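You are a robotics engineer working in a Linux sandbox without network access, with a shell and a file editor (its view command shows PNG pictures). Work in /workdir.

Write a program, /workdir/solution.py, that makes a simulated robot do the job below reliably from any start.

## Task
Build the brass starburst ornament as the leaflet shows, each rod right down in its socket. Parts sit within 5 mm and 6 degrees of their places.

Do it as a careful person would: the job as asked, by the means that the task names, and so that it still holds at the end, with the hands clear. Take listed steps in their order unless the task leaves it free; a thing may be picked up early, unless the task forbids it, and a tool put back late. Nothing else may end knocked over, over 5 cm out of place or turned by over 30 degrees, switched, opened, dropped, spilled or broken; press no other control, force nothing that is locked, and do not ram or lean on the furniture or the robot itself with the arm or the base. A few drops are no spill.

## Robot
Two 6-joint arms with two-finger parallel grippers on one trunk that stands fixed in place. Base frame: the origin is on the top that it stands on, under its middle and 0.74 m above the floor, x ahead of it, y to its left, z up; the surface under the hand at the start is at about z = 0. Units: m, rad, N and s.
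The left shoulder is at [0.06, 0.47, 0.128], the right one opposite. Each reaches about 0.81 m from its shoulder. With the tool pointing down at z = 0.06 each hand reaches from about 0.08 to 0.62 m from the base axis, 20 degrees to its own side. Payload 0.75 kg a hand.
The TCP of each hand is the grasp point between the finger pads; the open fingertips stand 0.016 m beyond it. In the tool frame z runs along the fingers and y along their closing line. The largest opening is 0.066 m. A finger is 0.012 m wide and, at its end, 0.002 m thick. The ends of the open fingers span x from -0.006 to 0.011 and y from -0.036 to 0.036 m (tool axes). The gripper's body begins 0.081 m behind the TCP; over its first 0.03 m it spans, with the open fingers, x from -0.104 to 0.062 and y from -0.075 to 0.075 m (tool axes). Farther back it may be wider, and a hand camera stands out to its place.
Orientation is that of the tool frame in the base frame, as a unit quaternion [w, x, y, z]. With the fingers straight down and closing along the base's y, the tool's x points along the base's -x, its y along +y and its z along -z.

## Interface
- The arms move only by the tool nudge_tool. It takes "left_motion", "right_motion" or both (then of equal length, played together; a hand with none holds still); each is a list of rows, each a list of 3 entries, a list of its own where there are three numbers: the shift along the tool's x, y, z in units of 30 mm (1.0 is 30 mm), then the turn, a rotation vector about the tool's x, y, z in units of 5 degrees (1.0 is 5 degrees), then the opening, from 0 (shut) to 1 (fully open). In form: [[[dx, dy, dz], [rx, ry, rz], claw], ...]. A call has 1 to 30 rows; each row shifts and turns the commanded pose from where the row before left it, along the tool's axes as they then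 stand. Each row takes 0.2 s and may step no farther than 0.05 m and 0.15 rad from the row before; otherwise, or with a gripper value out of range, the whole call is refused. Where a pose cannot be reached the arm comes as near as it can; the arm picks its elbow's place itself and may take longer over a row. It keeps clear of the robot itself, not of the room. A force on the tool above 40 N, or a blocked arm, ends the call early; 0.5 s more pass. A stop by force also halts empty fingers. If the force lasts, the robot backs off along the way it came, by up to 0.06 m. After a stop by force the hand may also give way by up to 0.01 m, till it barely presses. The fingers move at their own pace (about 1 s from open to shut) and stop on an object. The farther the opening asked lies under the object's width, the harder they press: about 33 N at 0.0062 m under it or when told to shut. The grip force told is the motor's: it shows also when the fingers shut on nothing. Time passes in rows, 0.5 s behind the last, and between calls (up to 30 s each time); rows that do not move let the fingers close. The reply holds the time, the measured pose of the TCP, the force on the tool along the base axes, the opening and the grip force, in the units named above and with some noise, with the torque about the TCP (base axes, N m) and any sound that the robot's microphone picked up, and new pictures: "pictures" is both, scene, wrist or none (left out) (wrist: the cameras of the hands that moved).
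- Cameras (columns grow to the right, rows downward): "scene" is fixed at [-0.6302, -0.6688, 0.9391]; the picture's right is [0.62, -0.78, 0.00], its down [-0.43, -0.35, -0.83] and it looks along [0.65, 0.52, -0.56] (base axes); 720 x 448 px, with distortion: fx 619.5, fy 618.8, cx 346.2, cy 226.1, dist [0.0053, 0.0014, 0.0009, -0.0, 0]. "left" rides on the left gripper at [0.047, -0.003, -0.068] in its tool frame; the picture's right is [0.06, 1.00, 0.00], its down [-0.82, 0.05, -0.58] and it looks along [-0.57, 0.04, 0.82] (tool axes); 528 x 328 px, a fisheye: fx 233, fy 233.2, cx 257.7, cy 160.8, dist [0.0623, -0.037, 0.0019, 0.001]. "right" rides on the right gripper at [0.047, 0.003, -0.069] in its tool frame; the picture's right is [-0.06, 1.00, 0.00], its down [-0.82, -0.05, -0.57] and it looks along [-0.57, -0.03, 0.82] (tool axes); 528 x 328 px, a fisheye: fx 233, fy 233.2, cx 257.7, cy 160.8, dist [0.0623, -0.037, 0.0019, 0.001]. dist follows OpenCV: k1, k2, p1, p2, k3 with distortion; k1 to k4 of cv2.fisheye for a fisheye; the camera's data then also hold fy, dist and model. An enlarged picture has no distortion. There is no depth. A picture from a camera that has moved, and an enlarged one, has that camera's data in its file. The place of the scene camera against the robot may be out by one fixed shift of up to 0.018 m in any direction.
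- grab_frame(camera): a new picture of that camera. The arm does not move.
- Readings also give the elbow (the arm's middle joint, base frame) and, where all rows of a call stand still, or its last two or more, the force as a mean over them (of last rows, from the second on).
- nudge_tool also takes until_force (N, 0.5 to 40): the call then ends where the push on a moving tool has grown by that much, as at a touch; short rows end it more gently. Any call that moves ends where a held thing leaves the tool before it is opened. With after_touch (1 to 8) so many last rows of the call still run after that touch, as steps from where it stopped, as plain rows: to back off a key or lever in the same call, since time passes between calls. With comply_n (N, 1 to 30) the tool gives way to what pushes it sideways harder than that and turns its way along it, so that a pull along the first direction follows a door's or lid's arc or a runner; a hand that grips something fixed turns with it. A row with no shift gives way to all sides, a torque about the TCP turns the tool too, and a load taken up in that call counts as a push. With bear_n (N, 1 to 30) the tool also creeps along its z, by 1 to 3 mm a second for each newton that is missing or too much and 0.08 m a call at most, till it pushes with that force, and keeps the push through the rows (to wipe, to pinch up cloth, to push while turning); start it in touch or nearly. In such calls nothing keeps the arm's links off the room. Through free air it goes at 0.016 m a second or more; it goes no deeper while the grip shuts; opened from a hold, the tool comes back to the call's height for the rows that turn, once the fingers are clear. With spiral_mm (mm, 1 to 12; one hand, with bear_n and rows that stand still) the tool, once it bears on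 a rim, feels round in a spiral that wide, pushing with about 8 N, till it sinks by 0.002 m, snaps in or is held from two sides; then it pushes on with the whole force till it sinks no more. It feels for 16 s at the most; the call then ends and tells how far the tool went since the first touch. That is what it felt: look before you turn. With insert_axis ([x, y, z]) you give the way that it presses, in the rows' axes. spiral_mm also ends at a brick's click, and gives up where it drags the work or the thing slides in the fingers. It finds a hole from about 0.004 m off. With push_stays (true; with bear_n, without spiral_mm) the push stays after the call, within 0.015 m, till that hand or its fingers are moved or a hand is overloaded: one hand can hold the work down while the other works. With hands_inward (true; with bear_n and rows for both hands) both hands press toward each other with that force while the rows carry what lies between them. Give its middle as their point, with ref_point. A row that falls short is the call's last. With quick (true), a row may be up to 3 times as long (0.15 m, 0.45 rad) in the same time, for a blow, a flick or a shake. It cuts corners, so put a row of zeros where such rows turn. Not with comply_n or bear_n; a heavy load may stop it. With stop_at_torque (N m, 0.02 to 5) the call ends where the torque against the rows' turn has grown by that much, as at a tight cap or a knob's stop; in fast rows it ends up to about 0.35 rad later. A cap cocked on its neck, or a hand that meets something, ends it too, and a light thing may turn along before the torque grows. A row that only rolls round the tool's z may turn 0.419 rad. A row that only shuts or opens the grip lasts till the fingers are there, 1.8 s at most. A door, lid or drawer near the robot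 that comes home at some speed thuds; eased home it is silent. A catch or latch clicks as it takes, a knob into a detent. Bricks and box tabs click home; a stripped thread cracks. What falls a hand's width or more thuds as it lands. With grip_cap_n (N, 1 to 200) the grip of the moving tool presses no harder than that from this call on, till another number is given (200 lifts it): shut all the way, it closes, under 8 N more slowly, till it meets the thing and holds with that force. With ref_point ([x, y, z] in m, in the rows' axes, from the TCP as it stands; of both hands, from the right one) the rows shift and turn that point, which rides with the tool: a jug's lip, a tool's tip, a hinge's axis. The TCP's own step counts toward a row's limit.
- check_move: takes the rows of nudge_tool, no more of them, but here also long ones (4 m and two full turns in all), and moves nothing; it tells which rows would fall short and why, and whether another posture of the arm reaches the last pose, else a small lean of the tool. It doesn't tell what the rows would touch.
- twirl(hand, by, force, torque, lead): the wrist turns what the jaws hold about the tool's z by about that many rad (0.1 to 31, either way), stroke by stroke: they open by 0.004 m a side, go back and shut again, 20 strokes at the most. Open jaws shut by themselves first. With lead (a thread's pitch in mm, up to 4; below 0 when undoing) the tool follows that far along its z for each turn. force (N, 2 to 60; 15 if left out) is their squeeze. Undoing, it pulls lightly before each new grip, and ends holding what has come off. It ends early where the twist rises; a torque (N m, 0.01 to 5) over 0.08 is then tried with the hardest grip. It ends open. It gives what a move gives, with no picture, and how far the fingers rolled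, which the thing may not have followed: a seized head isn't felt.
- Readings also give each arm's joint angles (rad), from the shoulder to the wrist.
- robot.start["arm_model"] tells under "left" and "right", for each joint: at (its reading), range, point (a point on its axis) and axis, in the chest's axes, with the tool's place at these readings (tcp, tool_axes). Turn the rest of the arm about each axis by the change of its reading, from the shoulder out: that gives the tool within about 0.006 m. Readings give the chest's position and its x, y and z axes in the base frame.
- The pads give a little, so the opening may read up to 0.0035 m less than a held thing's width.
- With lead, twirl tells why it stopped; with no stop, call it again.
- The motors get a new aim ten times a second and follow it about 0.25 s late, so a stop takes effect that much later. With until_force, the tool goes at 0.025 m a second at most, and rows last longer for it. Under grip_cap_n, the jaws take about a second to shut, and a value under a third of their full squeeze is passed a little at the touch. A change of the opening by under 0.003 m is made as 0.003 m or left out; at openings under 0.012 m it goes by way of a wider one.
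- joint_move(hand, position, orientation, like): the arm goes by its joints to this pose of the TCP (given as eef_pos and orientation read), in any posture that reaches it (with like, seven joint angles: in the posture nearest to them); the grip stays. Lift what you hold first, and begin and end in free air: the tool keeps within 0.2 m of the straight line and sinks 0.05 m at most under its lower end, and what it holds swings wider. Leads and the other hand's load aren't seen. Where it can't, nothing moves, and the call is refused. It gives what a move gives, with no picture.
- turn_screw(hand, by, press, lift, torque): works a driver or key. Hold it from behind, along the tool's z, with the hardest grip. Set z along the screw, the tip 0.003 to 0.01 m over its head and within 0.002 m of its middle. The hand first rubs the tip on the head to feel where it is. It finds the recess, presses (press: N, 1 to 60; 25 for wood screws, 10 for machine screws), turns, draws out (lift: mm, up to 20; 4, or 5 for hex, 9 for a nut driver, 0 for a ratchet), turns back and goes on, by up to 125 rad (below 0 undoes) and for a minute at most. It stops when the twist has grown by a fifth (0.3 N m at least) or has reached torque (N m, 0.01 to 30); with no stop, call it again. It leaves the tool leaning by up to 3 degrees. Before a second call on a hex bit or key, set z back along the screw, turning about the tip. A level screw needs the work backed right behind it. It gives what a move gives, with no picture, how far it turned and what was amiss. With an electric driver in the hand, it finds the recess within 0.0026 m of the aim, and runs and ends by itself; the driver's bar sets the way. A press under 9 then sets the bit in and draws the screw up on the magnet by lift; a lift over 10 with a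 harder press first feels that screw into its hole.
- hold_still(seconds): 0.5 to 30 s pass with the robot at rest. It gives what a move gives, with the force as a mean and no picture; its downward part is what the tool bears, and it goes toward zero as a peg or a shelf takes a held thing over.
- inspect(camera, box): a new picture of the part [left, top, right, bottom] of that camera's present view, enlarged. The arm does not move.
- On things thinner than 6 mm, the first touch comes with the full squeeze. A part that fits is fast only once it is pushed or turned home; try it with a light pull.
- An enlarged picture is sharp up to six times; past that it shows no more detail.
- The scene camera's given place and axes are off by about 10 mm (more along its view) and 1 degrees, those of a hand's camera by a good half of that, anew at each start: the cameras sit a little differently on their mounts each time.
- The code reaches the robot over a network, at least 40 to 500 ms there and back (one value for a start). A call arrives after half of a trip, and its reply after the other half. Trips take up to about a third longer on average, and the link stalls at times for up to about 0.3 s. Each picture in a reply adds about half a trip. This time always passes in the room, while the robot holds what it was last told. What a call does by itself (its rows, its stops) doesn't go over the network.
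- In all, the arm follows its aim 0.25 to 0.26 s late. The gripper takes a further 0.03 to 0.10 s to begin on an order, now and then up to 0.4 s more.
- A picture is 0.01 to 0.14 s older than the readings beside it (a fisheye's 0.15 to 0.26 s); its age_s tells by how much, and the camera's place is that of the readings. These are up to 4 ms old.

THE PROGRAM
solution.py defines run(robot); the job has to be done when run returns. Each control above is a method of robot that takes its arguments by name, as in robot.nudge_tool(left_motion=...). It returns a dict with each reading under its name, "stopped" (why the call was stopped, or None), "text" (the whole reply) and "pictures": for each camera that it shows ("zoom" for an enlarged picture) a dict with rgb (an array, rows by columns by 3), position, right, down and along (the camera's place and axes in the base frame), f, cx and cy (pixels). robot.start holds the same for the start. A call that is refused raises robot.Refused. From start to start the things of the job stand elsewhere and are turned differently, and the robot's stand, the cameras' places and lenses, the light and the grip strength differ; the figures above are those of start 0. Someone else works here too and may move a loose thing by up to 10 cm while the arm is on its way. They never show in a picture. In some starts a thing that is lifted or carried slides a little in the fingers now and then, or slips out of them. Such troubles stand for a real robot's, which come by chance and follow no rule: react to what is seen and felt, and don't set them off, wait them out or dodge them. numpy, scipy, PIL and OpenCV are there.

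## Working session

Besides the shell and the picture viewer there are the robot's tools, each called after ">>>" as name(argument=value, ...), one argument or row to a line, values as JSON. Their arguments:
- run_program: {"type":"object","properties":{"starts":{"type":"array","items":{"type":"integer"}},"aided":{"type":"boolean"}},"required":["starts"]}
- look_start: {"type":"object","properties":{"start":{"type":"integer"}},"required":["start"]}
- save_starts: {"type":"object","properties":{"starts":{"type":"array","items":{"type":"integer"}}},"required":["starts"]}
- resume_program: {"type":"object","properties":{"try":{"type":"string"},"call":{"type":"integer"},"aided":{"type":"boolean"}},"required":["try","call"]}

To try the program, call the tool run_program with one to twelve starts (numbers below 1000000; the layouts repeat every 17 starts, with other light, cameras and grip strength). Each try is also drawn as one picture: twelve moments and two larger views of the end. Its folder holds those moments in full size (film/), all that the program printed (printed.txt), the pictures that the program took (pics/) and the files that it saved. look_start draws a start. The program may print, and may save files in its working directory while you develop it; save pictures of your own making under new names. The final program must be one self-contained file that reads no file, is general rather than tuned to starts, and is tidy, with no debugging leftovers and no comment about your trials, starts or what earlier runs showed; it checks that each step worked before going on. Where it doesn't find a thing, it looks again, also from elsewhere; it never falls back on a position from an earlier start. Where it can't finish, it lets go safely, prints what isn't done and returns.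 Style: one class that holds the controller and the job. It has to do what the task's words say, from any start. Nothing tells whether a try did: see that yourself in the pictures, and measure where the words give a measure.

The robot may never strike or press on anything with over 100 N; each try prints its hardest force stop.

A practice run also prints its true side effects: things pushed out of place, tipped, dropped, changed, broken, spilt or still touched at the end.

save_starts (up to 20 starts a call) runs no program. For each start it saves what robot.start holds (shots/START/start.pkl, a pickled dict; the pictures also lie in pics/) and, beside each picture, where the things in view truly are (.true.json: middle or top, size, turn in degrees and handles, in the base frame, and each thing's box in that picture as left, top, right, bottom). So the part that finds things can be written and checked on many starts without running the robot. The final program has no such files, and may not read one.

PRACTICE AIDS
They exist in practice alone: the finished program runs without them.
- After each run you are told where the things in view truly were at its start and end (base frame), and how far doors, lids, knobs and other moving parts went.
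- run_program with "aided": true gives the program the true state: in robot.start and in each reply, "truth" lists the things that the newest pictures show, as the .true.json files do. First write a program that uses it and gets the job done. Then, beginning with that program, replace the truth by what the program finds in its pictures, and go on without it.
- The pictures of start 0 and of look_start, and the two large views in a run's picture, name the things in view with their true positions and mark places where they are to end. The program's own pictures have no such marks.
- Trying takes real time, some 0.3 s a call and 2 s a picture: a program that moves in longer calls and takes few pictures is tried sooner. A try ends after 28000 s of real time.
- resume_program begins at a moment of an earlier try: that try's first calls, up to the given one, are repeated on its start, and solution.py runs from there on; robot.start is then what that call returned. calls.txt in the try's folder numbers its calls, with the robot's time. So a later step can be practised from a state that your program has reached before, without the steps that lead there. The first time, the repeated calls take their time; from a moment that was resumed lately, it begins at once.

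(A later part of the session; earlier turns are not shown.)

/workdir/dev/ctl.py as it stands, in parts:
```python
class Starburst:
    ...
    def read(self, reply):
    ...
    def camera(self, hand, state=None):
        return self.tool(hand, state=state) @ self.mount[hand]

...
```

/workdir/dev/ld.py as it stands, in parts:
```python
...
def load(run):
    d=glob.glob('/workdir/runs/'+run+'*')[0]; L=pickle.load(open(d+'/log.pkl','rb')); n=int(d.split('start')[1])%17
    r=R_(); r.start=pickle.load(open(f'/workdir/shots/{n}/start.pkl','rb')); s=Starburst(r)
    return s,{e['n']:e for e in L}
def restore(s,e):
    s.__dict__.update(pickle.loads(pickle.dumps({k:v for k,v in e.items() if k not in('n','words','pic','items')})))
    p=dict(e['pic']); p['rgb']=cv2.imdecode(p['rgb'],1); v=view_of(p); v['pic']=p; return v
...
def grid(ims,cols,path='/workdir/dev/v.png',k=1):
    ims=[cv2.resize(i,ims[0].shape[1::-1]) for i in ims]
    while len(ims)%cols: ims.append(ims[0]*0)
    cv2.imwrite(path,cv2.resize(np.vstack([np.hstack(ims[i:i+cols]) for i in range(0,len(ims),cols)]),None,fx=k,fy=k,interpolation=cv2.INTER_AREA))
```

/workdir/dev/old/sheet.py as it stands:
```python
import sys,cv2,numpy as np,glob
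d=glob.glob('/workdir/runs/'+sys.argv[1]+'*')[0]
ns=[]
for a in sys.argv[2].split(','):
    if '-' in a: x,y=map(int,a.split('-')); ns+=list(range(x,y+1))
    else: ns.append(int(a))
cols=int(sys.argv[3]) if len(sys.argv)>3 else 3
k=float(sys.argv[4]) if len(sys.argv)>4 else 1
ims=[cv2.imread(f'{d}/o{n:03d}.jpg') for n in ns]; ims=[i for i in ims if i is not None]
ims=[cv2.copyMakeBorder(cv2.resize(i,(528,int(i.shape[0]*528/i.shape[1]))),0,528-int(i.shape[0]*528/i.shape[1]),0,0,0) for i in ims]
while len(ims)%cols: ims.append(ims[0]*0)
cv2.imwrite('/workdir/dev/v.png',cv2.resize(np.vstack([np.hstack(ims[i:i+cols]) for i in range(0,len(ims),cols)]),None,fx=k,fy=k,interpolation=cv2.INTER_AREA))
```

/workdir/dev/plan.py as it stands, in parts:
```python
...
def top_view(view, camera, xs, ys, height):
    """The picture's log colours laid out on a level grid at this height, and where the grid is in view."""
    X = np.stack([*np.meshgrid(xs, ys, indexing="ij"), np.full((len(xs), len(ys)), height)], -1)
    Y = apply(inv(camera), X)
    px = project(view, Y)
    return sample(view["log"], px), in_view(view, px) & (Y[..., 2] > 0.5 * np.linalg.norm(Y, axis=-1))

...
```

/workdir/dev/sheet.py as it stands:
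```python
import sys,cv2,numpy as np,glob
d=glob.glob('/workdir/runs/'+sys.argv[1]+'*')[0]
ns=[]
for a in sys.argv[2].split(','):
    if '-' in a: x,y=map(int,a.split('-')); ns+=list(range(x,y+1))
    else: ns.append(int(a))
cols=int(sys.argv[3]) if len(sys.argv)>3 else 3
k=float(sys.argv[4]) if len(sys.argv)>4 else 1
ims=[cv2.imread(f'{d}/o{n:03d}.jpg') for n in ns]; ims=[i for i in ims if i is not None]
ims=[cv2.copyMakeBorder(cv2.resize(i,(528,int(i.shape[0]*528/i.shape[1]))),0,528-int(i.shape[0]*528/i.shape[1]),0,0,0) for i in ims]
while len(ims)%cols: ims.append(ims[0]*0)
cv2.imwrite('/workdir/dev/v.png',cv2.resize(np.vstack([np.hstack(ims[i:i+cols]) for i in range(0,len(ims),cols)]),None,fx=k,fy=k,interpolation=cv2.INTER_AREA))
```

```bash
cd /workdir/dev && for s in 7 1 5 16; do echo == $s; grep -h "DROP\|LOST\| lying \|PICK.*table\|STOPPED\|LAY" ../runs/014_start$s/notes.txt | cut -c1-150 | awk '{k=$2$3$4$5$6$7; if(k!=p)print; p=k}' | head -42; done
```

```text
== 7
184  DROP 0 [0.23 0.08 0.3 ]
189 #17 LOST [0.18 0.06 0.25] 0.0
265 #28 lying left [0.18 0.06 0.  ] 0.74 [293.17 -17.54   4.86 213.7   96.25  -2.65]
270 #29 lying left [0.28 0.01 0.  ] 0.81 [292.26 -16.89   4.92 213.03  97.12  -1.86]
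276  PICK right gold table [ 0.3  -0.03  0.01] -54.0 0.43 0.0608 0.0279
409  DROP 2 [ 0.29 -0.14  0.31]
414 #53 LOST [ 0.25 -0.06  0.28] 0.0
492 #64 lying right [ 0.25 -0.06  0.  ] 0.38 [157.98  -6.39  49.12 256.64 -38.42   1.83]
497 #65 lying right [0.26 0.   0.  ] 0.31 [158.28  -8.53  50.95 173.58  93.61   2.7 ]
502 #66 lying right [ 0.26 -0.13  0.  ] 0.44 [ 214.46 -206.52   46.99  328.37 -208.18   42.59]
507 #67 lying right [0.13 0.   0.  ] 0.36 [156.03  -8.68  51.9  138.62  93.61   4.68]
512 #68 lying right [ 0.13 -0.13  0.  ] 0.62 [ 130.33  -47.6    50.81  214.54 -108.11    3.44]
518 #69 lying right [ 0.15 -0.06  0.  ] 0.36 [167.96  -5.12  52.47 269.26 -26.9    4.93]
523 #70 lying right [0.39 0.   0.  ] 0.94 [408.32  24.31   4.68 479.58 113.17   0.12]
529 #71 lying right [0.43 0.05 0.  ] 0.96 [407.88  23.34   3.1  478.89 112.41  -1.28]
529  PICK right black table [0.4  0.01 0.  ] -54.0 0.55 0.023 0.0261
860  DROP 7 [0.15 0.1  0.18]
866 #115 LOST [0.13 0.08 0.14] 0.0
961 #128 lying left [0.13 0.08 0.  ] 0.96 [ 52.62  87.66   7.95 -35.48  76.45   2.16]
966 #129 lying left [0.02 0.08 0.  ] 0.98 [ 53.2   87.82   9.33 -34.88  76.32   3.69]
966  PICK left white table [0.06 0.09 0.01] -60.0 3.92 0.0478 0.021
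993  STOPPED stopped in row 1 (left hand): the force on the tool passed its limit at 40 N (the readings are from after the stop); the commanded pose i
1098 #144 lying left [0.06 0.09 0.  ] 0.97 [ 51.89  91.47   8.28 -36.03  78.6    3.22]
1104 #145 lying left [0.02 0.09 0.  ] 0.95 [ 51.89  90.55   7.83 -36.16  78.65   2.63]
1104  PICK left white table [0.06 0.09 0.01] -76.0 2.03 0.0657 0.0115
1352  DROP 10 [ 0.31 -0.26  0.24]
1357 #177 LOST [ 0.3  -0.22  0.21] 0.0
1467 #194 lying right [ 0.3  -0.22  0.  ] 0.73 [ 229.59 -164.02    4.74  316.   -184.88    0.45]
1472 #195 lying right [ 0.26 -0.17  0.  ] 0.73 [ 229.8  -163.99    6.16  316.2  -184.99    2.29]
1472  PICK right white table [ 0.22 -0.16  0.01] -54.0 7.5 0.0681 0.0043
1498  STOPPED stopped in row 10 (right hand): the held thing left the tool; the commanded pose is now the measured one
1499 #198 LOST [ 0.27 -0.17  0.06] 0.0
1604 #213 lying right [ 0.27 -0.17  0.  ] 0.8 [ 241.75 -177.63    5.32  329.46 -191.38   -0.86]
1608 #214 lying right [ 0.27 -0.18  0.  ] 0.67 [ 241.47 -177.73    5.08  329.2  -191.62   -0.5 ]
1608  PICK right white table [ 0.23 -0.18  0.01] -54.0 78.49 0.0833 -0.0076
== 1
227  DROP 1 [0.31 0.2  0.23]
231 #27 LOST [0.28 0.17 0.21] 0.0
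302 #38 lying left [0.28 0.17 0.  ] 0.75 [395.04  92.27   5.59 287.86 130.88   1.45]
306 #39 lying left [0.37 0.1  0.  ] 0.86 [393.31  92.84   6.85 286.21 131.47   1.05]
306  PICK left black table [0.4  0.09 0.01] -76.0 0.5 0.0276 0.0292
344  STOPPED stopped in row 17 (left hand): the held thing left the tool; the commanded pose is now the measured one
345 #43 LOST [0.01 0.12 0.14] 0.0
423 #54 lying left [0.01 0.12 0.  ] 0.81 [ 85.7   69.78   4.93 -11.02 130.02   1.52]
428 #55 lying left [0.06 0.09 0.  ] 0.77 [ 85.34  69.96   5.34 -11.8  129.43   0.69]
428  PICK left black table [0.09 0.06 0.01] -76.0 3.53 0.0627 0.0084
656  DROP 5 [ 0.28 -0.1   0.23]
660 #96 LOST [ 0.21 -0.03  0.22] 0.0
742 #109 lying left [ 0.21 -0.03  0.  ] 0.61 [ 266.51 -159.09    1.5   271.64  -45.32   -3.69]
756 #110 lying right [ 0.27 -0.13  0.  ] 0.68 [ 266.23 -151.61   -0.94  271.47  -37.74   -2.36]
756  PICK right black table [ 0.27 -0.16 -0.  ] -76.0 11.39 0.0179 0.0039
774  STOPPED stopped in row 1 (right hand): the force on the tool passed its limit at 57 N (the readings are from after the stop); the commanded pose 
868 #125 lying right [ 0.27 -0.16 -0.  ] 0.84 [ 264.5  -149.04    1.42  263.82  -35.08   -1.62]
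871 #126 lying right [ 0.26 -0.12  0.  ] 0.7 [ 264.46 -149.04   -1.64  263.88  -35.05   -2.4 ]
871  PICK right black table [ 0.26 -0.16 -0.  ] -76.0 10.26 0.0158 0.0048
1028  DROP 7 [ 0.16 -0.04  0.26]
1032 #159 LOST [ 0.15 -0.02  0.22] 0.0
1113 #176 lying left [ 0.15 -0.02  0.  ] 0.37 [220.65  53.75  58.82 216.49 -35.12  56.27]
1117 #177 lying left [0.13 0.   0.  ] 0.69 [24.48 93.15  5.12 91.22 34.43  0.86]
1120 #178 lying left [0.05 0.07 0.  ] 0.99 [ 24.51  93.68   4.83 -43.52 150.81  -0.59]
1120  PICK left white table [0.03 0.09 0.01] -76.0 11.34 0.0312 0.0038
1222  STOPPED stopped in row 19 (left hand): the held thing left the tool; the commanded pose is now the measured one
1223 #194 LOST [0.23 0.22 0.18] 0.0
1458 #231 lying left [0.43 0.44 0.  ] 0.54 [469.06 361.36  44.34 456.01 449.34  41.02]
1461 #232 lying left [0.39 0.39 0.  ] 0.48 [462.53 354.21  46.83 477.35 266.46  45.41]
1465 #233 lying left [0.52 0.39 0.  ] 0.57 [525.52 370.01  47.87 593.27 405.97   2.72]
1469 #234 lying left [0.55 0.38 0.  ] 0.68 [600.54 424.3   10.84 533.23 382.08  50.93]
1469  PICK left white table [0.61 0.43 0.01] -76.0 485165217.19 0.0093 -0.14
== 5
176  DROP 0 [ 0.23 -0.01  0.26]
180 #19 LOST [ 0.17 -0.03  0.22] 0.0
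241 #30 lying right [ 0.17 -0.03  0.  ] 0.44 [264.08 -62.04  52.62 154.6    6.83   1.72]
244 #31 lying right [0.13 0.   0.  ] 0.24 [256.75 -18.22  43.99 117.92 -14.05  38.51]
248 #32 lying right [0.26 0.   0.  ] 0.2 [248.57 -32.4   47.36 119.08  17.95  43.24]
252 #33 lying right [ 0.13 -0.13  0.  ] 0.4 [271.81 -54.52  53.05 143.91 -36.69   1.64]
255 #34 lying right [ 0.26 -0.13  0.  ] 0.31 [324.82 -90.75  44.4  200.62 -28.96  35.61]
267 #35 lying left [0.13 0.13 0.  ] 0.4 [173.05 122.58   0.88 235.14  -1.49  -7.77]
272 #36 lying left [0. 0. 0.] 0.52 [ 16.87 -59.39   9.83  47.23  67.84  56.86]
277 #37 lying left [0.26 0.13 0.  ] 0.52 [172.98 123.59   2.08 234.97  -0.62  -4.97]
286 #38 lying right [ 0.   -0.13  0.  ] 0.48 [ 47.06 -38.17  50.54 -91.66 -45.28  55.96]
291 #39 lying right [0.39 0.   0.  ] 0.28 [298.14  59.43  11.44 264.11 -68.41  54.1 ]
300 #40 lying left [0.   0.13 0.  ] 0.46 [-26.28  51.16  49.01 -46.89 180.88   3.53]
308 #41 lying right [ 0.13 -0.26  0.  ] 0.32 [ 171.96 -355.4    45.02   33.07 -356.71   39.58]
312 #42 lying right [ 0.39 -0.13  0.  ] 0.25 [296.28 -95.89  51.04 396.05 -11.1    4.39]
316 #43 lying right [ 0.26 -0.26  0.  ] 0.48 [ 275.26 -291.34   46.45  414.18 -288.71   42.7 ]
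322 #44 lying left [0.39 0.13 0.  ] 0.53 [285.24 193.91  48.53 422.45 171.78  46.43]
330 #45 lying right [ 0.   -0.26  0.  ] 0.53 [ -21.68 -211.03   47.52  -23.03 -350.01   45.41]
338 #46 lying left [0.13 0.26 0.  ] 0.27 [  7.25 363.01   7.19 146.2  364.41   3.78]
342 #47 lying left [0.26 0.26 0.  ] 0.55 [292.68 318.02   6.52 279.31 179.71   3.14]
345 #48 lying left [0.29 0.29 0.  ] 0.46 [278.15 199.52  42.7  288.9  337.73  32.48]
351 #49 lying right [ 0.39 -0.26  0.  ] 0.56 [ 273.32 -292.76    4.25  412.14 -291.82   -2.74]
355 #50 lying right [ 0.3  -0.29  0.  ] 0.5 [ 275.69 -289.36   47.08  414.62 -288.93   42.61]
363 #51 lying left [0.   0.26 0.  ] 0.52 [-39.03 206.58  52.48 -41.12 340.42  15.04]
369 #52 lying left [0.52 0.   0.  ] 0.45 [501.54 113.52  47.76 486.59 -24.66  45.41]
374 #53 lying left [0.39 0.26 0.  ] 0.51 [277.03 191.63   7.59 290.16 329.95   3.57]
382 #54 lying right [ 0.52 -0.13  0.  ] 0.6 [ 493.35 -121.25    8.29  492.64 -260.2     4.8 ]
386 #55 lying right [ 0.49 -0.15  0.  ] 0.19 [ 443.83  -45.12    7.99  559.84 -121.59    4.16]
391 #56 lying right [ 0.13 -0.39  0.  ] 0.33 [ 177.3  -433.18    8.32   78.89 -335.03    7.37]
395 #57 lying right [ 0.26 -0.39  0.  ] 0.47 [ 265.24 -300.72    9.5   264.82 -432.52   53.66]
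405 #58 lying left [0.52 0.13 0.  ] 0.55 [520.11 106.8   44.87 493.45 242.95  36.19]
408 #59 lying left [0.51 0.14 0.  ] 0.54 [629.65 210.31   7.75 533.21 118.27  47.11]
418 #60 lying right [ 0.   -0.39  0.  ] 0.48 [ -38.53 -402.8     7.85  -43.54 -264.05    1.11]
424 #61 lying right [ 0.52 -0.26  0.  ] 0.49 [ 521.85 -337.41   47.05  528.35 -198.64   42.48]
433 #62 lying left [0.13 0.39 0.  ] 0.54 [172.94 380.49  49.73 164.5  509.76  -0.65]
439 #63 lying right [ 0.39 -0.39  0.  ] 0.35 [ 276.14 -432.45   11.21  414.83 -423.91    7.61]
446 #64 lying left [0.26 0.39 0.  ] 0.55 [294.09 422.19   6.18 280.94 283.93   0.7 ]
450 #65 lying left [0.29 0.39 0.  ] 0.57 [295.75 379.2   47.52 281.58 240.99  43.31]
455 #66 lying left [0.52 0.26 0.  ] 0.53 [614.74 295.89  12.63 481.64 310.75  49.83]
463 #67 lying left [0.   0.39 0.  ] 0.52 [-37.24 364.73   9.51 101.62 368.67   4.69]
469 #68 lying left [0.39 0.39 0.  ] 0.51 [429.46 388.99  46.37 463.76 254.35  42.14]
477 #69 lying right [ 0.13 -0.52  0.  ] 0.44 [ 152.29 -606.66    7.25   13.53 -612.65    1.56]
== 16
168  DROP 0 [0.33 0.35 0.28]
172 #19 LOST [0.32 0.34 0.27] 0.0
236 #30 lying left [0.32 0.34 0.  ] 0.66 [408.17 463.25   6.67 362.14 332.4   -2.31]
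240 #31 lying left [0.4  0.44 0.  ] 0.76 [407.53 461.37   6.31 360.69 330.61   0.84]
240  PICK left gold table [0.41 0.47 0.01] -76.0 171.56 0.0698 -0.0117
```

```bash
cd /workdir/dev && sed -n '/^966  PICK/,/^993  TROUB/p;/^1104  PICK/,/^11[2-3].*INSERT/p;/^1472  PICK/,/LOST/p' ../runs/014_start7/notes.txt | cut -c1-170; echo; sed -n '/^306  PICK/,/LOST/p;/^756  PICK/,/TROUB/p;/^1120  PICK/,/LOST/p' ../runs/014_start1/notes.txt | cut -c1-170
```

```text
966  PICK left white table [0.06 0.09 0.01] -60.0 3.92 0.0478 0.021
976 #130 pick 0.97 [ 2.5  -0.48  0.08] [-0.06  0.31  0.39]
979 #131 pick 0.97 [ 0.16 -0.44 -0.24] [-0.01  0.02  0.12]
991  left [ 0.05 -0.45  3.72] [ 5.2 18.8 26.3]
993  STOPPED stopped in row 1 (left hand): the force on the tool passed its limit at 40 N (the readings are from after the stop); the commanded pose is now the measured o
997  TROUBLE stopped in row 1 (left hand): the force on the tool passed its limit at 40 N (the readings are from after the stop); the commanded pose is now the measured o
1006 #132 stand left 0.69 [1.28 0.09 0.31] [ 0.18  0.53 -0.16]
1006  socket 0 0.91 2.14 -2.08
1006  socket 1 0.85 3.77 -2.94
1006  socket 2 0.8 3.72 -0.25
1006  socket 3 0.98 3.01 0.89
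1006  socket 4 0.92 2.66 0.72
1006  socket 5 0.74 2.47 0.0608
1006  socket 6 0.93 3.78 -0.36
1006  socket 7 0.25 3.44 6.89
1006 #133 socket 8 0.29 3.59 17.66
1006  socket 9 0.56 2.37 11.95
1006  socket 10 0.3 7.39 8.06
1006  socket 11 0.14 2.9 -0.72
1006  socket 12 0.27 4.15 1.37
1020 #134 stand left 0.75 [-0.32 -1.23  1.32] [-0.1   0.02  0.14]
1020  socket 0 0.94 2.36 -1.02
1020  socket 1 0.91 3.26 -0.94
1020  socket 2 0.99 2.83 -1.53
1020  socket 3 0.58 2.85 11.95
1020  socket 4 0.92 3.37 -1.34
1020  socket 5 0.94 3.53 0.68
1020  socket 6 0.46 2.11 -0.0988
1020  socket 7 0.44 5.45 -1.23
1020 #135 socket 8 0.39 3.18 4.65
1020  socket 9 0.41 3.48 7.6
1020  socket 10 0.31 2.22 0.3
1020  socket 11 0.33 3.84 -0.78
1020  socket 12 0.24 5.55 19.06
1028 #136 stand left 0.79 [-0.39 -0.6   0.49] [-0.23  0.12  0.04]
1028  socket 0 0.9 1.92 -4.14
1028  socket 1 0.93 3.03 1.23
1028  socket 2 0.9 2.7 0.66
1028  socket 3 0.84 3.53 0.99
1028  socket 4 0.94 3.77 1.57
1028  socket 5 0.91 4.25 -0.72
1028  socket 6 0.93 2.15 -0.45
1028  socket 7 0.3 2.22 -1.94
1028 #137 socket 8 0.3 2.21 0.0624
1028  socket 9 0.4 1.14 7.99
1028  socket 10 0.31 2.9 1.29
1028  socket 11 0.35 2.21 -0.17
1028  socket 12 0.4 3.73 2.53
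1028  REVIEW [0, 1, 2, 3, 4, 5, 6] [] [[-2.0, -1.0, -4.0], [-3.0, -1.0, 1.0], [-0.0, -2.0, 1.0], [1.0, 1.0], [1.0, -1.0, 2.0], [0.0, 1.0, -1.0], [-0.0, -0.0], [], [], [],
1038 #138 spot left w1.00@0.352,0.417 w0.86@0.290,0.365
1046 #139 spot left w1.00@0.291,0.364 w0.92@0.354,0.416
1055 #140 spot left w1.00@0.352,0.415 w1.00@0.289,0.363
1055  stock left ['white', 'white']
1064 #141 spot right w0.78@0.308,-0.282 w0.88@0.247,-0.393 w0.90@0.249,-0.225
1070 #142 spot right w1.00@0.247,-0.392 w0.88@0.308,-0.281 w0.90@0.249,-0.224
1082 #143 spot right w1.00@0.250,-0.225 w1.00@0.310,-0.282 w0.99@0.249,-0.393
1082  stock right ['white', 'white', 'white']
1098 #144 lying left [0.06 0.09 0.  ] 0.97 [ 51.89  91.47   8.28 -36.03  78.6    3.22]
1104 #145 lying left [0.02 0.09 0.  ] 0.95 [ 51.89  90.55   7.83 -36.16  78.65   2.63]
1104  PICK left white table [0.06 0.09 0.01] -76.0 2.03 0.0657 0.0115
1104  PICK left white table [0.06 0.09 0.01] -76.0 2.03 0.0657 0.0115
1114 #146 pick 0.99 [ 1.65 -0.35  0.9 ] [ 0.02 -0.34  0.46]
1114 #146 pick 0.99 [ 1.65 -0.35  0.9 ] [ 0.02 -0.34  0.46]
1117 #147 pick 0.93 [0.58 0.06 0.07] [ 0.01 -0.08  0.09]
1117 #147 pick 0.93 [0.58 0.06 0.07] [ 0.01 -0.08  0.09]
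1127  left [-0.05  0.06 -0.37] [-0.5 -2.1 -1.7]
1127  left [-0.05  0.06 -0.37] [-0.5 -2.1 -1.7]
1131 #148 held 0.54 0 [ 5.43  0.04 11.03] [-75.74  -0.49] tipmove [ 0.13 -0.3 ] 0.0133 [(0.21, -86.0), (-1.0, -75.7)]
1131 #148 held 0.54 0 [ 5.43  0.04 11.03] [-75.74  -0.49] tipmove [ 0.13 -0.3 ] 0.0133 [(0.21, -86.0), (-1.0, -75.7)]
1131  INSERT left 8 0.22 0.0387 0.0305
1131  INSERT left 8 0.22 0.0387 0.0305
1131  gate 0.55 0.0538 0.0518 [337.71 107.9 ] 0.11
1143 #149 stand left 0.66 [-1.66 -0.17  0.57] [0.02 0.17 0.63]
1143 #150 held 0.6 0 [ 5.6   0.02 10.44] [-75.65  -0.24] tipmove [-0.4   0.36] 0.0133 [(-0.43, -50.2), (-0.63, -41.7)]
1148 #151 stand left 0.81 [-0.08  1.08  2.36] [-0.01  0.05  0.34]
1148 #152 confirm 0.84 [0.04 1.99] [ 0.    0.07 -0.01]
1156    off 0.39 [0.19 0.34 2.47]
1158    tip [ 0.15 -0.01 -3.46] 2.18
1159    tip [ 0.07 -0.11 -5.08] 2.15
1161    tip [  0.24   0.26 -10.06] 2.33
1162    tip [  0.35   0.45 -17.27] 2.37
1164    tip [  0.11   0.38 -22.3 ] 4.12
1164  feed True
1169 #153 socket 8 0.9 2.26 -0.0319
1169  PICK left white left [0.29 0.36 0.11] -52.0 0.25 0.059 0.0465
1180 #154 pick 0.89 [-0.21  0.07  0.99] [-1.19 -0.44  0.01]
1183 #155 pick 0.81 [0.31 0.3  0.08] [-0.11 -0.    0.  ]
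1190  left [0.19 0.28 0.01] [ 0.2 -0.6  0.4]
1195 #156 held 0.48 0 [3.31 0.07 3.74] [-51.22   0.15] tipmove [1.21 0.02] 0.0133 [(-0.11, -54.5), (-1.0, -52.0)]
1195  INSERT left 9 0.53 0.0485 0.0236
1195  gate 0.33 0.0622 0.0388 [242.25  83.79] 0.0789
1205 #157 stand left 0.65 [-1.53 -2.25  1.08] [0.54 0.73 0.27]
1205 #158 held 0.53 0 [3.36 0.08 3.57] [-51.15   0.1 ] tipmove [ 0.01 -0.07] 0.0133 [(-1.0, -51.2)]
1210 #159 stand left 0.86 [-2.43 -0.06  2.41] [0.27 0.2  0.29]
1210 #160 confirm 0.84 [0.02] [-0.07 -0.04 -0.02]
1219    off 0.57 [0.37 0.42 3.06]
1220    tip [-0.42 -0.88 -2.84] 1.82
1222    tip [-0.6  -0.75 -5.35] 1.07
1223    tip [ -0.95  -0.6  -11.13] 1.31
1225    tip [ -1.45  -1.09 -16.84] 0.99
1227    tip [ -1.62  -1.22 -22.57] 1.96
1227  feed True
1230 #161 socket 9 0.83 2.65 -0.0297
1230  PICK left white left [0.35 0.42 0.11] 0.0 0.2 0.0855 0.043
1246 #162 pick 0.76 [-2.49  1.41 -0.85] [-0.57 -0.02  0.  ]
1249 #163 pick 0.83 [-0.4  -0.04 -0.23] [ 0.03 -0.04 -0.  ]
1255  left [-0.1  -0.28 -0.41] [ 2.3 -1.5  0. ]
1260 #164 held 0.37 0 [ 3.72 -0.04  3.08] [-2.29  0.1 ] tipmove [-2.25  0.37] 0.0133 [(0.24, 0.8), (-1.0, -0.3)]
1260  INSERT left 7 0.11 0.072 0.0318
1260  gate 0.23 0.0646 0.0431 [215.96  47.44] 0.049
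1267 #165 stand left 0.78 [-1.12 -0.27  0.03] [-0.24 -0.13  0.14]
1267 #166 held 0.48 0 [ 3.61 -0.01  3.28] [-2.43  0.14] tipmove [-0.32  0.08] 0.0133 [(-0.46, 8.5), (-1.0, -2.3)]
1270 #167 stand left 0.77 [-1.23 -0.22  0.16] [-0.24  0.03  0.06]
1270 #168 confirm 0.8 [-0.04] [0.04 0.01 0.03]
1285    off 0.49 [0.01 0.49 3.47]
1287    tip [ 1.18 -0.94 -3.23] 1.78
1288    tip [ 2.18 -1.74 -6.28] 0.45
1288  feed False
1288    tip [ 2.18 -1.74 -6.28] 0.45
1290  INSERT left 7 0.11 0.0719 0.0319
1290  gate 0.22 0.0725 0.0361 [298.07  41.53] 0.0502
1293 #169 stand left 0.73 [-0.68  0.19 -0.54] [-0.2   0.03  0.19]
1293 #170 held 0.34 0 [3.47 0.11 3.27] [-0.39 -0.57] tipmove [ 2.98 -0.99] 0.0133 [(-0.37, 11.2), (-0.39, 7.3)]
1297 #171 stand left 0.76 [-0.33 -1.04  1.44] [-0.43 -0.1   0.11]
1297 #172 confirm 0.82 [ -0.07 -10.27] [0.04 0.12 0.05]
1309    off 0.45 [0.11 0.44 3.54]
1311    tip [-1.53 -0.48 -0.66] 2.36
1313    tip [-0.93 -1.14 -1.2 ] 3.09
1314    tip [-0.61 -1.   -5.29] 0.6
1316    tip [-0.76 -1.13 -8.1 ] 1.09
1318    tip [ -0.81  -1.01 -14.78] 0.58
1320    tip [ -0.98  -0.68 -21.42] 1.1
1320  feed True
1323 #173 socket 7 0.93 2.85 1.01
1329  PICK right white right [ 0.25 -0.39  0.11] 6.0 0.23 0.0526 0.0415
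1334 #174 pick 0.9 [-2.17 -1.83  0.42] [-0.42  0.07  0.  ]
1337 #175 pick 0.9 [-0.46 -0.36 -0.59] [-0.04 -0.03  0.  ]
1340  left [ 0.15 -0.55 -2.06] [-0.6  0.  -1.2]
1346 #176 held 0.59 0 [3.11 0.19 2.22] [ 5.53 -1.  ] tipmove [-1.67  0.09] 0.0133 [(0.22, 10.5), (-0.22, 25.2)]
1346  INSERT right 12 0.18 0.0296 0.0293
1346  gate 0.27 0.0281 0.0634 [302.49  55.9 ] 0.057
1352  DROP 10 [ 0.31 -0.26  0.24]
1353  SOUND ['heard: thud']
1355  TROUBLE dropped
1357 #177 LOST [ 0.3  -0.22  0.21] 0.0
1360 #178 stand right 0.71 [ 1.24 -1.19 -0.68] [ 0.35 -0.3  -0.24]
1360  socket 0 0.94 1.75 0.0395
1360  socket 1 0.7 2.84 -0.81
1360  socket 2 0.59 2.04 -0.99
1360  socket 3 0.46 1.44 0.66
1360  socket 4 0.85 3.31 -1.25
1360  socket 5 0.76 1.93 -2.51
1360  socket 6 0.66 2.44 2.72
1360  socket 7 0.36 1.56 25.1
1360  socket 8 0.88 2.7 -2.54
1360  socket 9 0.79 2.5 -0.2
1360  socket 10 0.28 3.74 7.08
1360  socket 11 0.44 2.68 7.71
1360 #179 socket 12 0.45 1.8 -0.0736
1370 #180 stand right 0.7 [ 0.48 -0.44 -0.62] [0.11 0.67 0.28]
1370  socket 0 0.99 2.71 -0.59
1370  socket 1 0.47 2.21 -1.13
1370  socket 2 0.92 2.79 -1.02
1370  socket 3 0.56 1.8 -0.8
1370  socket 4 0.58 2.84 -0.37
1370  socket 5 0.75 3.7 -0.45
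1370  socket 6 0.58 1.31 -2.69
1370  socket 7 0.96 3.12 0.84
1370  socket 8 0.64 3.06 0.0876
1370  socket 9 0.77 2.33 -0.69
1370  socket 10 0.34 1.44 0.25
1370  socket 11 0.24 2.77 2.94
1370 #181 socket 12 0.41 2.54 0.85
1387 #182 stand right 0.78 [0.33 0.27 1.63] [-0.33 -0.18 -0.04]
1387  socket 0 0.68 2.93 -1.55
1387  socket 1 0.92 1.87 -1.11
1387  socket 2 0.9 3.97 -1.44
1387  socket 3 0.97 4.23 -2.54
1387  socket 4 0.74 4.36 -1.92
1387  socket 5 0.93 2.39 0.36
1387  socket 6 0.9 1.72 0.3
1387  socket 7 0.93 3.28 -0.38
1387  socket 8 0.87 3.22 -0.0782
1387  socket 9 0.78 3.46 0.5
1387  socket 10 0.27 2.14 -0.31
1387  socket 11 0.28 2.31 9.36
1387 #183 socket 12 0.34 1.53 0.0539
1397 #184 stand right 0.64 [-0.3  -0.02 -0.1 ] [ 0.42 -0.44  0.17]
1397  socket 0 0.9 2.42 -0.69
1397  socket 1 0.56 2.65 -1.15
1397  socket 2 0.8 2.61 -0.55
1397  socket 3 0.81 3.99 -2.09
1397  socket 4 0.98 2.01 -3.82
1397  socket 5 0.9 2.39 -0.72
1397  socket 6 0.83 3.31 -0.66
1397  socket 7 0.44 3.11 17.59
1397  socket 8 0.84 2.1 -0.2
1397  socket 9 0.88 3.47 -0.41
1397  socket 10 0.61 2.81 6.65
1397  socket 11 0.41 2.1 -1.79
1397 #185 socket 12 0.18 5.67 11.71
1404 #186 stand right 0.69 [ 0.07 -0.45  0.32] [0.25 0.28 0.21]
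1404  socket 0 0.74 1.7 3.43
1404  socket 1 0.86 3.54 -0.5
1404  socket 2 0.8 1.12 -0.22
1404  socket 3 0.86 1.64 0.26
1404  socket 4 0.93 3.04 1.84
1404  socket 5 0.73 2.93 -2.85
1404  socket 6 0.91 3.03 -1.87
1404  socket 7 0.75 1.38 -0.33
1404  socket 8 0.71 2.54 -0.51
1404  socket 9 0.77 1.43 0.63
1404  socket 10 0.33 3.96 3.94
1404  socket 11 0.41 1.82 7.37
1404 #187 socket 12 0.3 3.19 -4.85
1404  REVIEW [0, 1, 2, 3, 4, 5, 6, 7, 8, 9] [] [[0.0, -1.0, -2.0, -1.0, 3.0], [-1.0, -1.0, -1.0], [-1.0, -1.0, -1.0, -0.0], [-3.0, -2.0, 0.0], [-1.0, -2.0, -4.0, 2.0], [-
1414 #188 spot right w0.77@0.308,-0.282 w0.92@0.249,-0.225
1421 #189 spot right w0.97@0.249,-0.224 w0.96@0.309,-0.282
1428 #190 spot right w1.00@0.251,-0.224 w0.99@0.310,-0.281
1428  stock right ['white', 'white']
1442 #191 spot left 
1450 #192 spot left 
1458 #193 spot left 
1458  stock left []
1467 #194 lying right [ 0.3  -0.22  0.  ] 0.73 [ 229.59 -164.02    4.74  316.   -184.88    0.45]
1472 #195 lying right [ 0.26 -0.17  0.  ] 0.73 [ 229.8  -163.99    6.16  316.2  -184.99    2.29]
1472  PICK right white table [ 0.22 -0.16  0.01] -54.0 7.5 0.0681 0.0043
1472  PICK right white table [ 0.22 -0.16  0.01] -54.0 7.5 0.0681 0.0043
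1484 #196 pick 0.93 [-1.64 -0.22  1.36] [ 0.13  0.71 -0.67]
1484 #196 pick 0.93 [-1.64 -0.22  1.36] [ 0.13  0.71 -0.67]
1487 #197 pick 0.92 [-0.19  0.73  1.03] [0.05 0.19 0.09]
1487 #197 pick 0.92 [-0.19  0.73  1.03] [0.05 0.19 0.09]
1493  left [ 0.41 -0.02  0.37] [ 0.  -0.9  0.6]
1493  left [ 0.41 -0.02  0.37] [ 0.  -0.9  0.6]
1498  STOPPED stopped in row 10 (right hand): the held thing left the tool; the commanded pose is now the measured one
1498  STOPPED stopped in row 10 (right hand): the held thing left the tool; the commanded pose is now the measured one
1498  TROUBLE stopped in row 10 (right hand): the held thing left the tool; the commanded pose is now the measured one
1498  TROUBLE stopped in row 10 (right hand): the held thing left the tool; the commanded pose is now the measured one
1499 #198 LOST [ 0.27 -0.17  0.06] 0.0
1499 #198 LOST [ 0.27 -0.17  0.06] 0.0
1506 #199 stand right 0.71 [0.02 0.64 0.06] [ 0.09 -0.55 -0.25]
1506  socket 0 0.9 1.78 0.73
1506  socket 1 0.67 1.93 -0.0296
1506  socket 2 0.71 2.01 -0.0423
1506  socket 3 0.91 2.88 1.01
1506  socket 4 0.88 1.53 -3.06
1506  socket 5 0.81 2.68 3.4
1506  socket 6 0.93 3.01 -0.73
1506  socket 7 0.56 1.41 -1.42
1506  socket 8 0.92 2.17 -0.0069
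1506  socket 9 0.82 3.94 0.87
1506  socket 10 0.42 3.09 -0.86
1506  socket 11 0.44 2.77 -1.13
1506 #200 socket 12 0.24 3.24 25.0
1520 #201 stand right 0.74 [ 0.76 -1.07 -0.9 ] [ 0.43  0.37 -0.3 ]
1520  socket 0 1.0 2.4 -1.12
1520  socket 1 0.88 2.81 0.58
1520  socket 2 0.66 1.49 0.0774
1520  socket 3 0.31 2.01 -0.69
1520  socket 4 0.97 3.37 -0.7
1520  socket 5 0.98 3.0 -1.36
1520  socket 6 0.43 1.44 -3.25
1520  socket 7 0.86 3.46 -0.2
1520  socket 8 0.67 2.19 -0.92
1520  socket 9 0.3 2.54 1.16
1520  socket 10 0.32 1.95 21.75
1520  socket 11 0.3 2.06 23.25
1520 #202 socket 12 0.28 3.22 4.58
1528 #203 stand right 0.66 [-0.39 -0.61  0.07] [0.31 0.26 0.05]
1528  socket 0 0.96 1.25 0.81
1528  socket 1 0.9 2.05 0.25
1528  socket 2 0.63 2.43 -0.98
1528  socket 3 0.92 3.48 -0.3
1528  socket 4 0.82 2.48 -1.66
1528  socket 5 0.66 2.91 -1.57
1528  socket 6 0.86 3.72 -3.59
1528  socket 7 0.59 2.06 0.29
1528  socket 8 0.86 0.24 -0.85
1528  socket 9 0.67 1.75 -0.57
1528  socket 10 0.26 2.99 -0.91
1528  socket 11 0.25 2.88 19.31
1528 #204 socket 12 0.38 3.77 1.15
1540 #205 stand right 0.77 [-0.06  0.51  1.5 ] [-0.33 -0.09  0.06]
1540  socket 0 0.4 2.71 12.08
1540  socket 1 0.92 1.78 -0.95
1540  socket 2 0.91 4.0 -1.39
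1540  socket 3 0.95 4.17 -2.47
1540  socket 4 0.76 4.37 -1.55
1540  socket 5 0.89 1.62 0.59
1540  socket 6 0.91 2.86 0.42
1540  socket 7 0.9 3.35 -0.36
1540  socket 8 0.87 3.4 -0.32
1540  socket 9 0.79 3.35 0.68
1540  socket 10 0.3 1.82 -1.05
1540  socket 11 0.41 2.84 20.25
1540 #206 socket 12 0.4 1.81 0.3
1540  REVIEW [0, 1, 2, 3, 4, 5, 6, 7, 8, 9] [] [[1.0, -1.0, 1.0], [-0.0, 1.0, 0.0, -1.0], [-0.0, 0.0, -1.0, -1.0], [1.0, -0.0, -2.0], [-3.0, -1.0, -2.0, -2.0], [3.0, -1.0
1549 #207 spot right w0.80@0.308,-0.282 w0.91@0.248,-0.225
1557 #208 spot right w0.97@0.249,-0.223 w1.00@0.309,-0.281
1564 #209 spot right w1.00@0.250,-0.225 w0.99@0.309,-0.282
1564  stock right ['white', 'white']
1577 #210 spot left 
1585 #211 spot left 
1593 #212 spot left 
1593  stock left []
1604 #213 lying right [ 0.27 -0.17  0.  ] 0.8 [ 241.75 -177.63    5.32  329.46 -191.38   -0.86]
1608 #214 lying right [ 0.27 -0.18  0.  ] 0.67 [ 241.47 -177.73    5.08  329.2  -191.62   -0.5 ]
1608  PICK right white table [ 0.23 -0.18  0.01] -54.0 78.49 0.0833 -0.0076
1608  TROUBLE there is no room to take the rod
1612  PICK right white table [ 0.23 -0.18  0.01] -54.0 78.49 0.0833 -0.0076
1612  TROUBLE there is no room to take the rod
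1614  PICK right white table [ 0.23 -0.18  0.01] -54.0 78.49 0.0833 -0.0076
1614  TROUBLE there is no room to take the rod
1617  PICK right white table [ 0.23 -0.18  0.01] -54.0 78.49 0.0833 -0.0076
1617  TROUBLE there is no room to take the rod
1619  PICK right white table [ 0.23 -0.18  0.01] -54.0 78.49 0.0833 -0.0076
1619  TROUBLE there is no room to take the rod
1621  PICK right white table [ 0.23 -0.18  0.01] -54.0 78.49 0.0833 -0.0076
1621  TROUBLE there is no room to take the rod
1624  PICK right white table [ 0.23 -0.18  0.01] -54.0 78.49 0.0833 -0.0076
1624  TROUBLE there is no room to take the rod
1626  PICK right white table [ 0.23 -0.18  0.01] -54.0 78.49 0.0833 -0.0076
1626  TROUBLE there is no room to take the rod
1628  PICK right white table [ 0.23 -0.18  0.01] -54.0 78.49 0.0833 -0.0076
1628  TROUBLE there is no room to take the rod

306  PICK left black table [0.4  0.09 0.01] -76.0 0.5 0.0276 0.0292
321 #40 pick 0.68 [ 0.99 -0.78 -2.02] [0.03 0.25 1.52]
323 #41 pick 0.84 [1.01 0.11 1.32] [-0.02 -0.1  -0.55]
326  left [-0.14  0.27  1.43] [-3.8  3.3  0.6]
330 #42 held 0.43 0 [ 5.77  0.03 10.18] [-75.85   0.37] tipmove [-0.63  0.18] 0.0133 [(0.12, -92.4), (-0.14, -85.3)]
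330  INSERT left 4 0.2 0.0498 0.0507
330  gate 0.7 0.0781 0.0418 [248.97  61.44] 0.15
344  STOPPED stopped in row 17 (left hand): the held thing left the tool; the commanded pose is now the measured one
344  TROUBLE stopped in row 17 (left hand): the held thing left the tool; the commanded pose is now the measured one
345 #43 LOST [0.01 0.12 0.14] 0.0
756  PICK right black table [ 0.27 -0.16 -0.  ] -76.0 11.39 0.0179 0.0039
763 #111 pick 0.87 [ 2.39 -2.55  6.15] [ 0.57 -0.18 -3.55]
765 #112 pick 0.95 [ 0.12 -0.89  0.14] [-1.03  0.17  2.19]
773  left [3.06 0.17 4.87] [-12.9 -15.8  32.8]
774  STOPPED stopped in row 1 (right hand): the force on the tool passed its limit at 57 N (the readings are from after the stop); the commanded pose is now the measured 
777  TROUBLE stopped in row 1 (right hand): the force on the tool passed its limit at 57 N (the readings are from after the stop); the commanded pose is now the measured 
1120  PICK left white table [0.03 0.09 0.01] -76.0 11.34 0.0312 0.0038
1133 #179 pick 0.84 [ 3.1  -2.13  4.09] [-0.17 -0.81 -3.99]
1135 #180 pick 0.92 [-0.14 -0.37 -1.61] [0.14 0.81 4.44]
1143  left [ 0.75 -4.74  1.44] [-3.2 -6.6 11.2]
1147 #181 held -0.54 0 [ 5.71  2.41 10.73] [-47.74   2.88] tipmove [41.24  4.18] 0.0134 [(-0.6, -70.3), (-1.0, -75.7)]
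1147  INSERT left 9 0.69 0.046 0.019
1147  gate 0.88 0.0467 0.0401 [293.47 113.35] 0.12
1162 #182 stand left 0.76 [0.29 0.75 0.13] [-0.11  0.25  0.18]
1162 #183 held 0.3 0 [ 6.46  0.13 10.49] [-74.56   0.19] tipmove [ 1.29 -2.21] 0.0133 [(-0.29, -92.3), (-1.0, -75.7)]
1166 #184 stand left 0.71 [0.41 2.57 1.1 ] [ 0.27 -0.05  0.12]
1166 #185 confirm 0.97 [-0.85] [ 0.03 -0.36  0.01]
1166  INSERT left 9 0.56 0.0531 0.0199
1166  gate 0.8 0.0429 0.0374 [362.02 105.52] 0.18
1170 #186 stand left 0.75 [-0.07  0.74  0.52] [ 0.21 -0.    0.03]
1170 #187 held 0.56 0 [ 6.37  0.09 10.78] [-75.64  -0.08] tipmove [-1.42 -0.46] 0.0133 [(-1.0, -74.6)]
1174 #188 stand left 0.73 [-0.03  2.38  1.32] [ 0.18 -0.16 -0.03]
1174 #189 confirm 0.97 [0.15] [0.   0.17 0.  ]
1182    off 0.47 [-0.29 -0.37  3.67]
1183    tip [-0.05 -0.05 -3.64] 2.53
1184    tip [-0.22  0.14 -5.64] 2.55
1185    tip [ -0.13   0.02 -10.67] 2.93
1186    tip [ -0.09   0.1  -18.38] 2.34
1187    tip [ -0.18  -0.16 -22.59] 6.99
1187  feed True
1190 #190 socket 9 0.9 2.72 -0.11
1190  PICK left white left [0.34 0.36 0.11] -52.0 0.17 0.0567 0.04
1202 #191 pick 0.97 [1.13 0.35 2.84] [-0.4  -0.43  0.  ]
1204 #192 pick 0.92 [ 0.14 -0.14  0.15] [-0.    0.08 -0.  ]
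1211  left [ 0.25  0.03 -0.03] [ 0.2 -0.9 -1.5]
1215 #193 held 0.64 0 [3.91 0.09 4.08] [-51.13  -0.53] tipmove [1.07 0.18] 0.0134 [(-0.51, -66.6), (-1.0, -51.7)]
1215  INSERT left 10 0.44 0.0666 0.0262
1215  gate 0.5 0.0605 0.0354 [272.7   85.89] 0.0966
1222  SOUND ['heard: thud']
1222  STOPPED stopped in row 19 (left hand): the held thing left the tool; the commanded pose is now the measured one
1222  TROUBLE stopped in row 19 (left hand): the held thing left the tool; the commanded pose is now the measured one
1223 #194 LOST [0.23 0.22 0.18] 0.0
```

```bash
cd /workdir/dev && grep " lying " ../runs/014_start1/notes.txt | sed -n '10,16p' | cut -c1-120; python3 sheet.py 014_start5 35,37,47,54,49,65 3 0.9; cp v.png v1.png; N=$(grep " lying " ../runs/014_start1/notes.txt | sed -n '10,12p;$p' | sed 's/.*#\([0-9]*\).*/\1/' | paste -sd,); python3 sheet.py 014_start1 $N,109,110 3 0.9
```

```text
1117 #177 lying left [0.13 0.   0.  ] 0.69 [24.48 93.15  5.12 91.22 34.43  0.86]
1120 #178 lying left [0.05 0.07 0.  ] 0.99 [ 24.51  93.68   4.83 -43.52 150.81  -0.59]
1458 #231 lying left [0.43 0.44 0.  ] 0.54 [469.06 361.36  44.34 456.01 449.34  41.02]
1461 #232 lying left [0.39 0.39 0.  ] 0.48 [462.53 354.21  46.83 477.35 266.46  45.41]
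1465 #233 lying left [0.52 0.39 0.  ] 0.57 [525.52 370.01  47.87 593.27 405.97   2.72]
1469 #234 lying left [0.55 0.38 0.  ] 0.68 [600.54 424.3   10.84 533.23 382.08  50.93]
```

View /workdir/dev/v1.png

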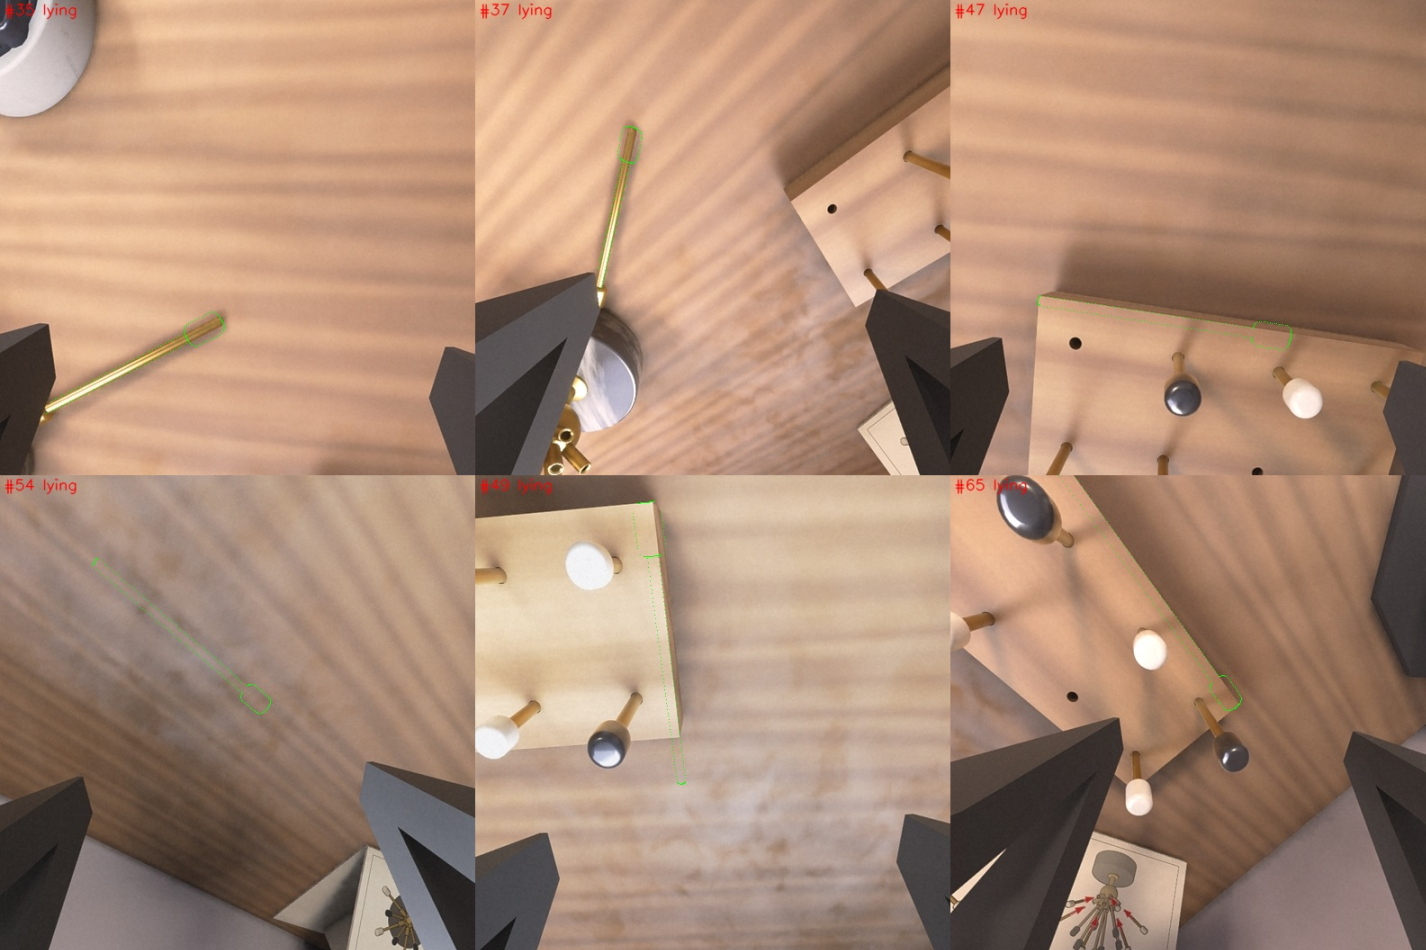

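View /workdir/dev/v.png

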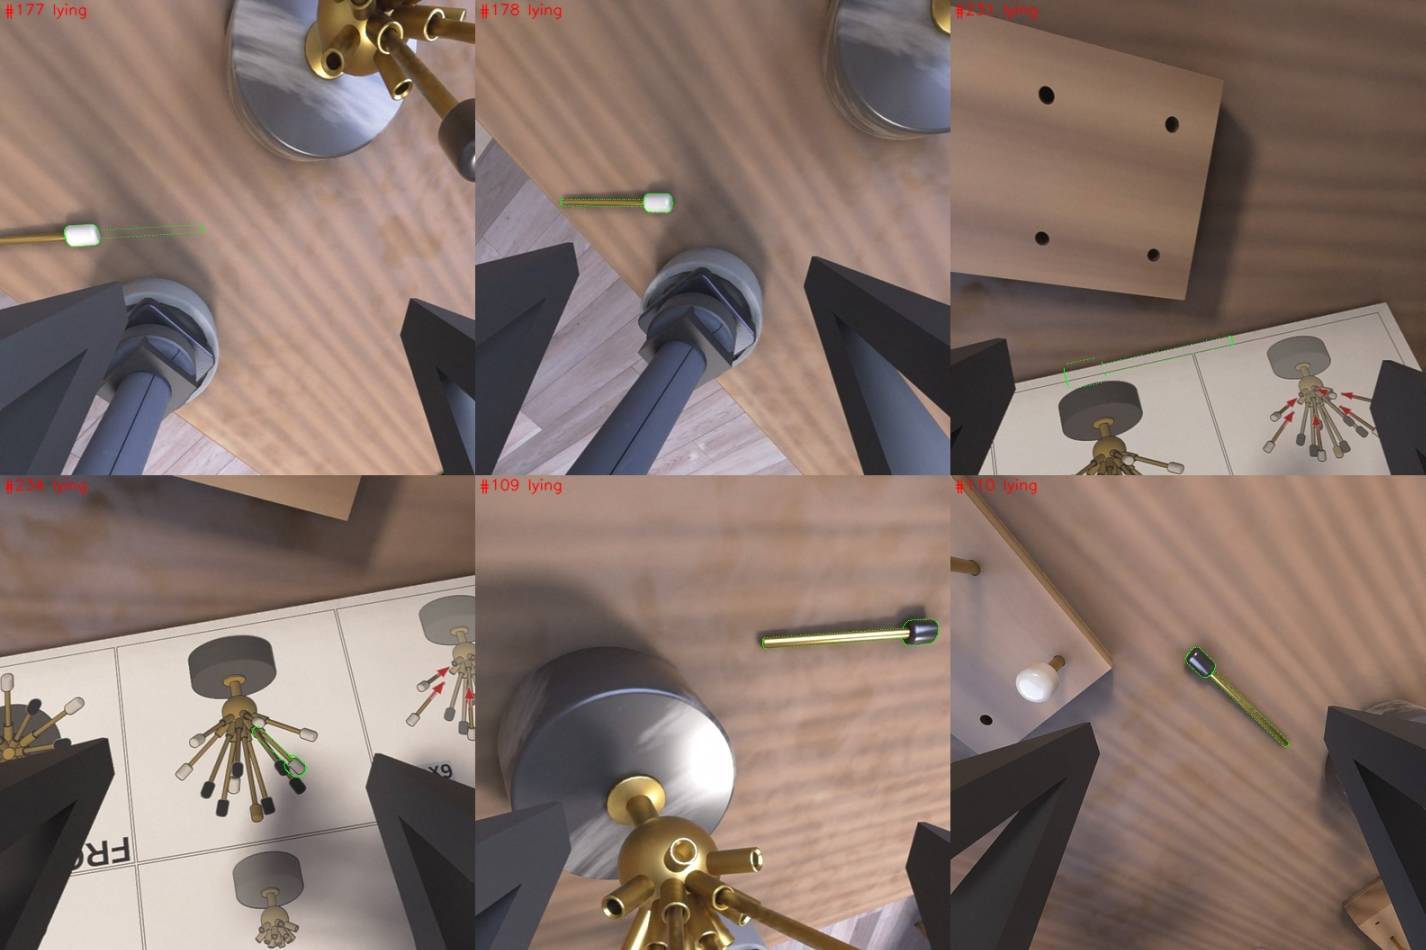

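```bash
cd /workdir/dev && cat > t.py <<'E'
exec(open('/workdir/dev/ld.py').read())
ims=[]
for run,ns in (('014_start5',(35,37,47,49,65)),('014_start1',(178,231,109,110,38)),('014_start7',(28,68,70,128,194,214)),('014_start16',(30,31))):
    s,L=load(run)
    for n in ns:
        e=L[n]; v=restore(s,e); hand=e['words'][1]; place=e['words'][2]
        steps=(np.arange(260)-130)*0.001
        c,valid=top_view(v,s.camera(hand),place[0]+steps,place[1]+steps,0.004)
        y=cv2.GaussianBlur(np.ascontiguousarray(c[...,1]-c[...,2]),(0,0),1.0)
        t=cv2.morphologyEx(y,cv2.MORPH_TOPHAT,cv2.getStructuringElement(cv2.MORPH_ELLIPSE,(13,13)))*valid
        a=np.uint8(np.clip(np.exp(c)[...,::-1]*valid[...,None],0,255)); b=cv2.applyColorMap(np.uint8(np.clip(t*600,0,255)),cv2.COLORMAP_JET)
        ims+=[np.vstack([a,b])]
grid(ims,6)
E
python3 t.py
```

```text
(no output)
```

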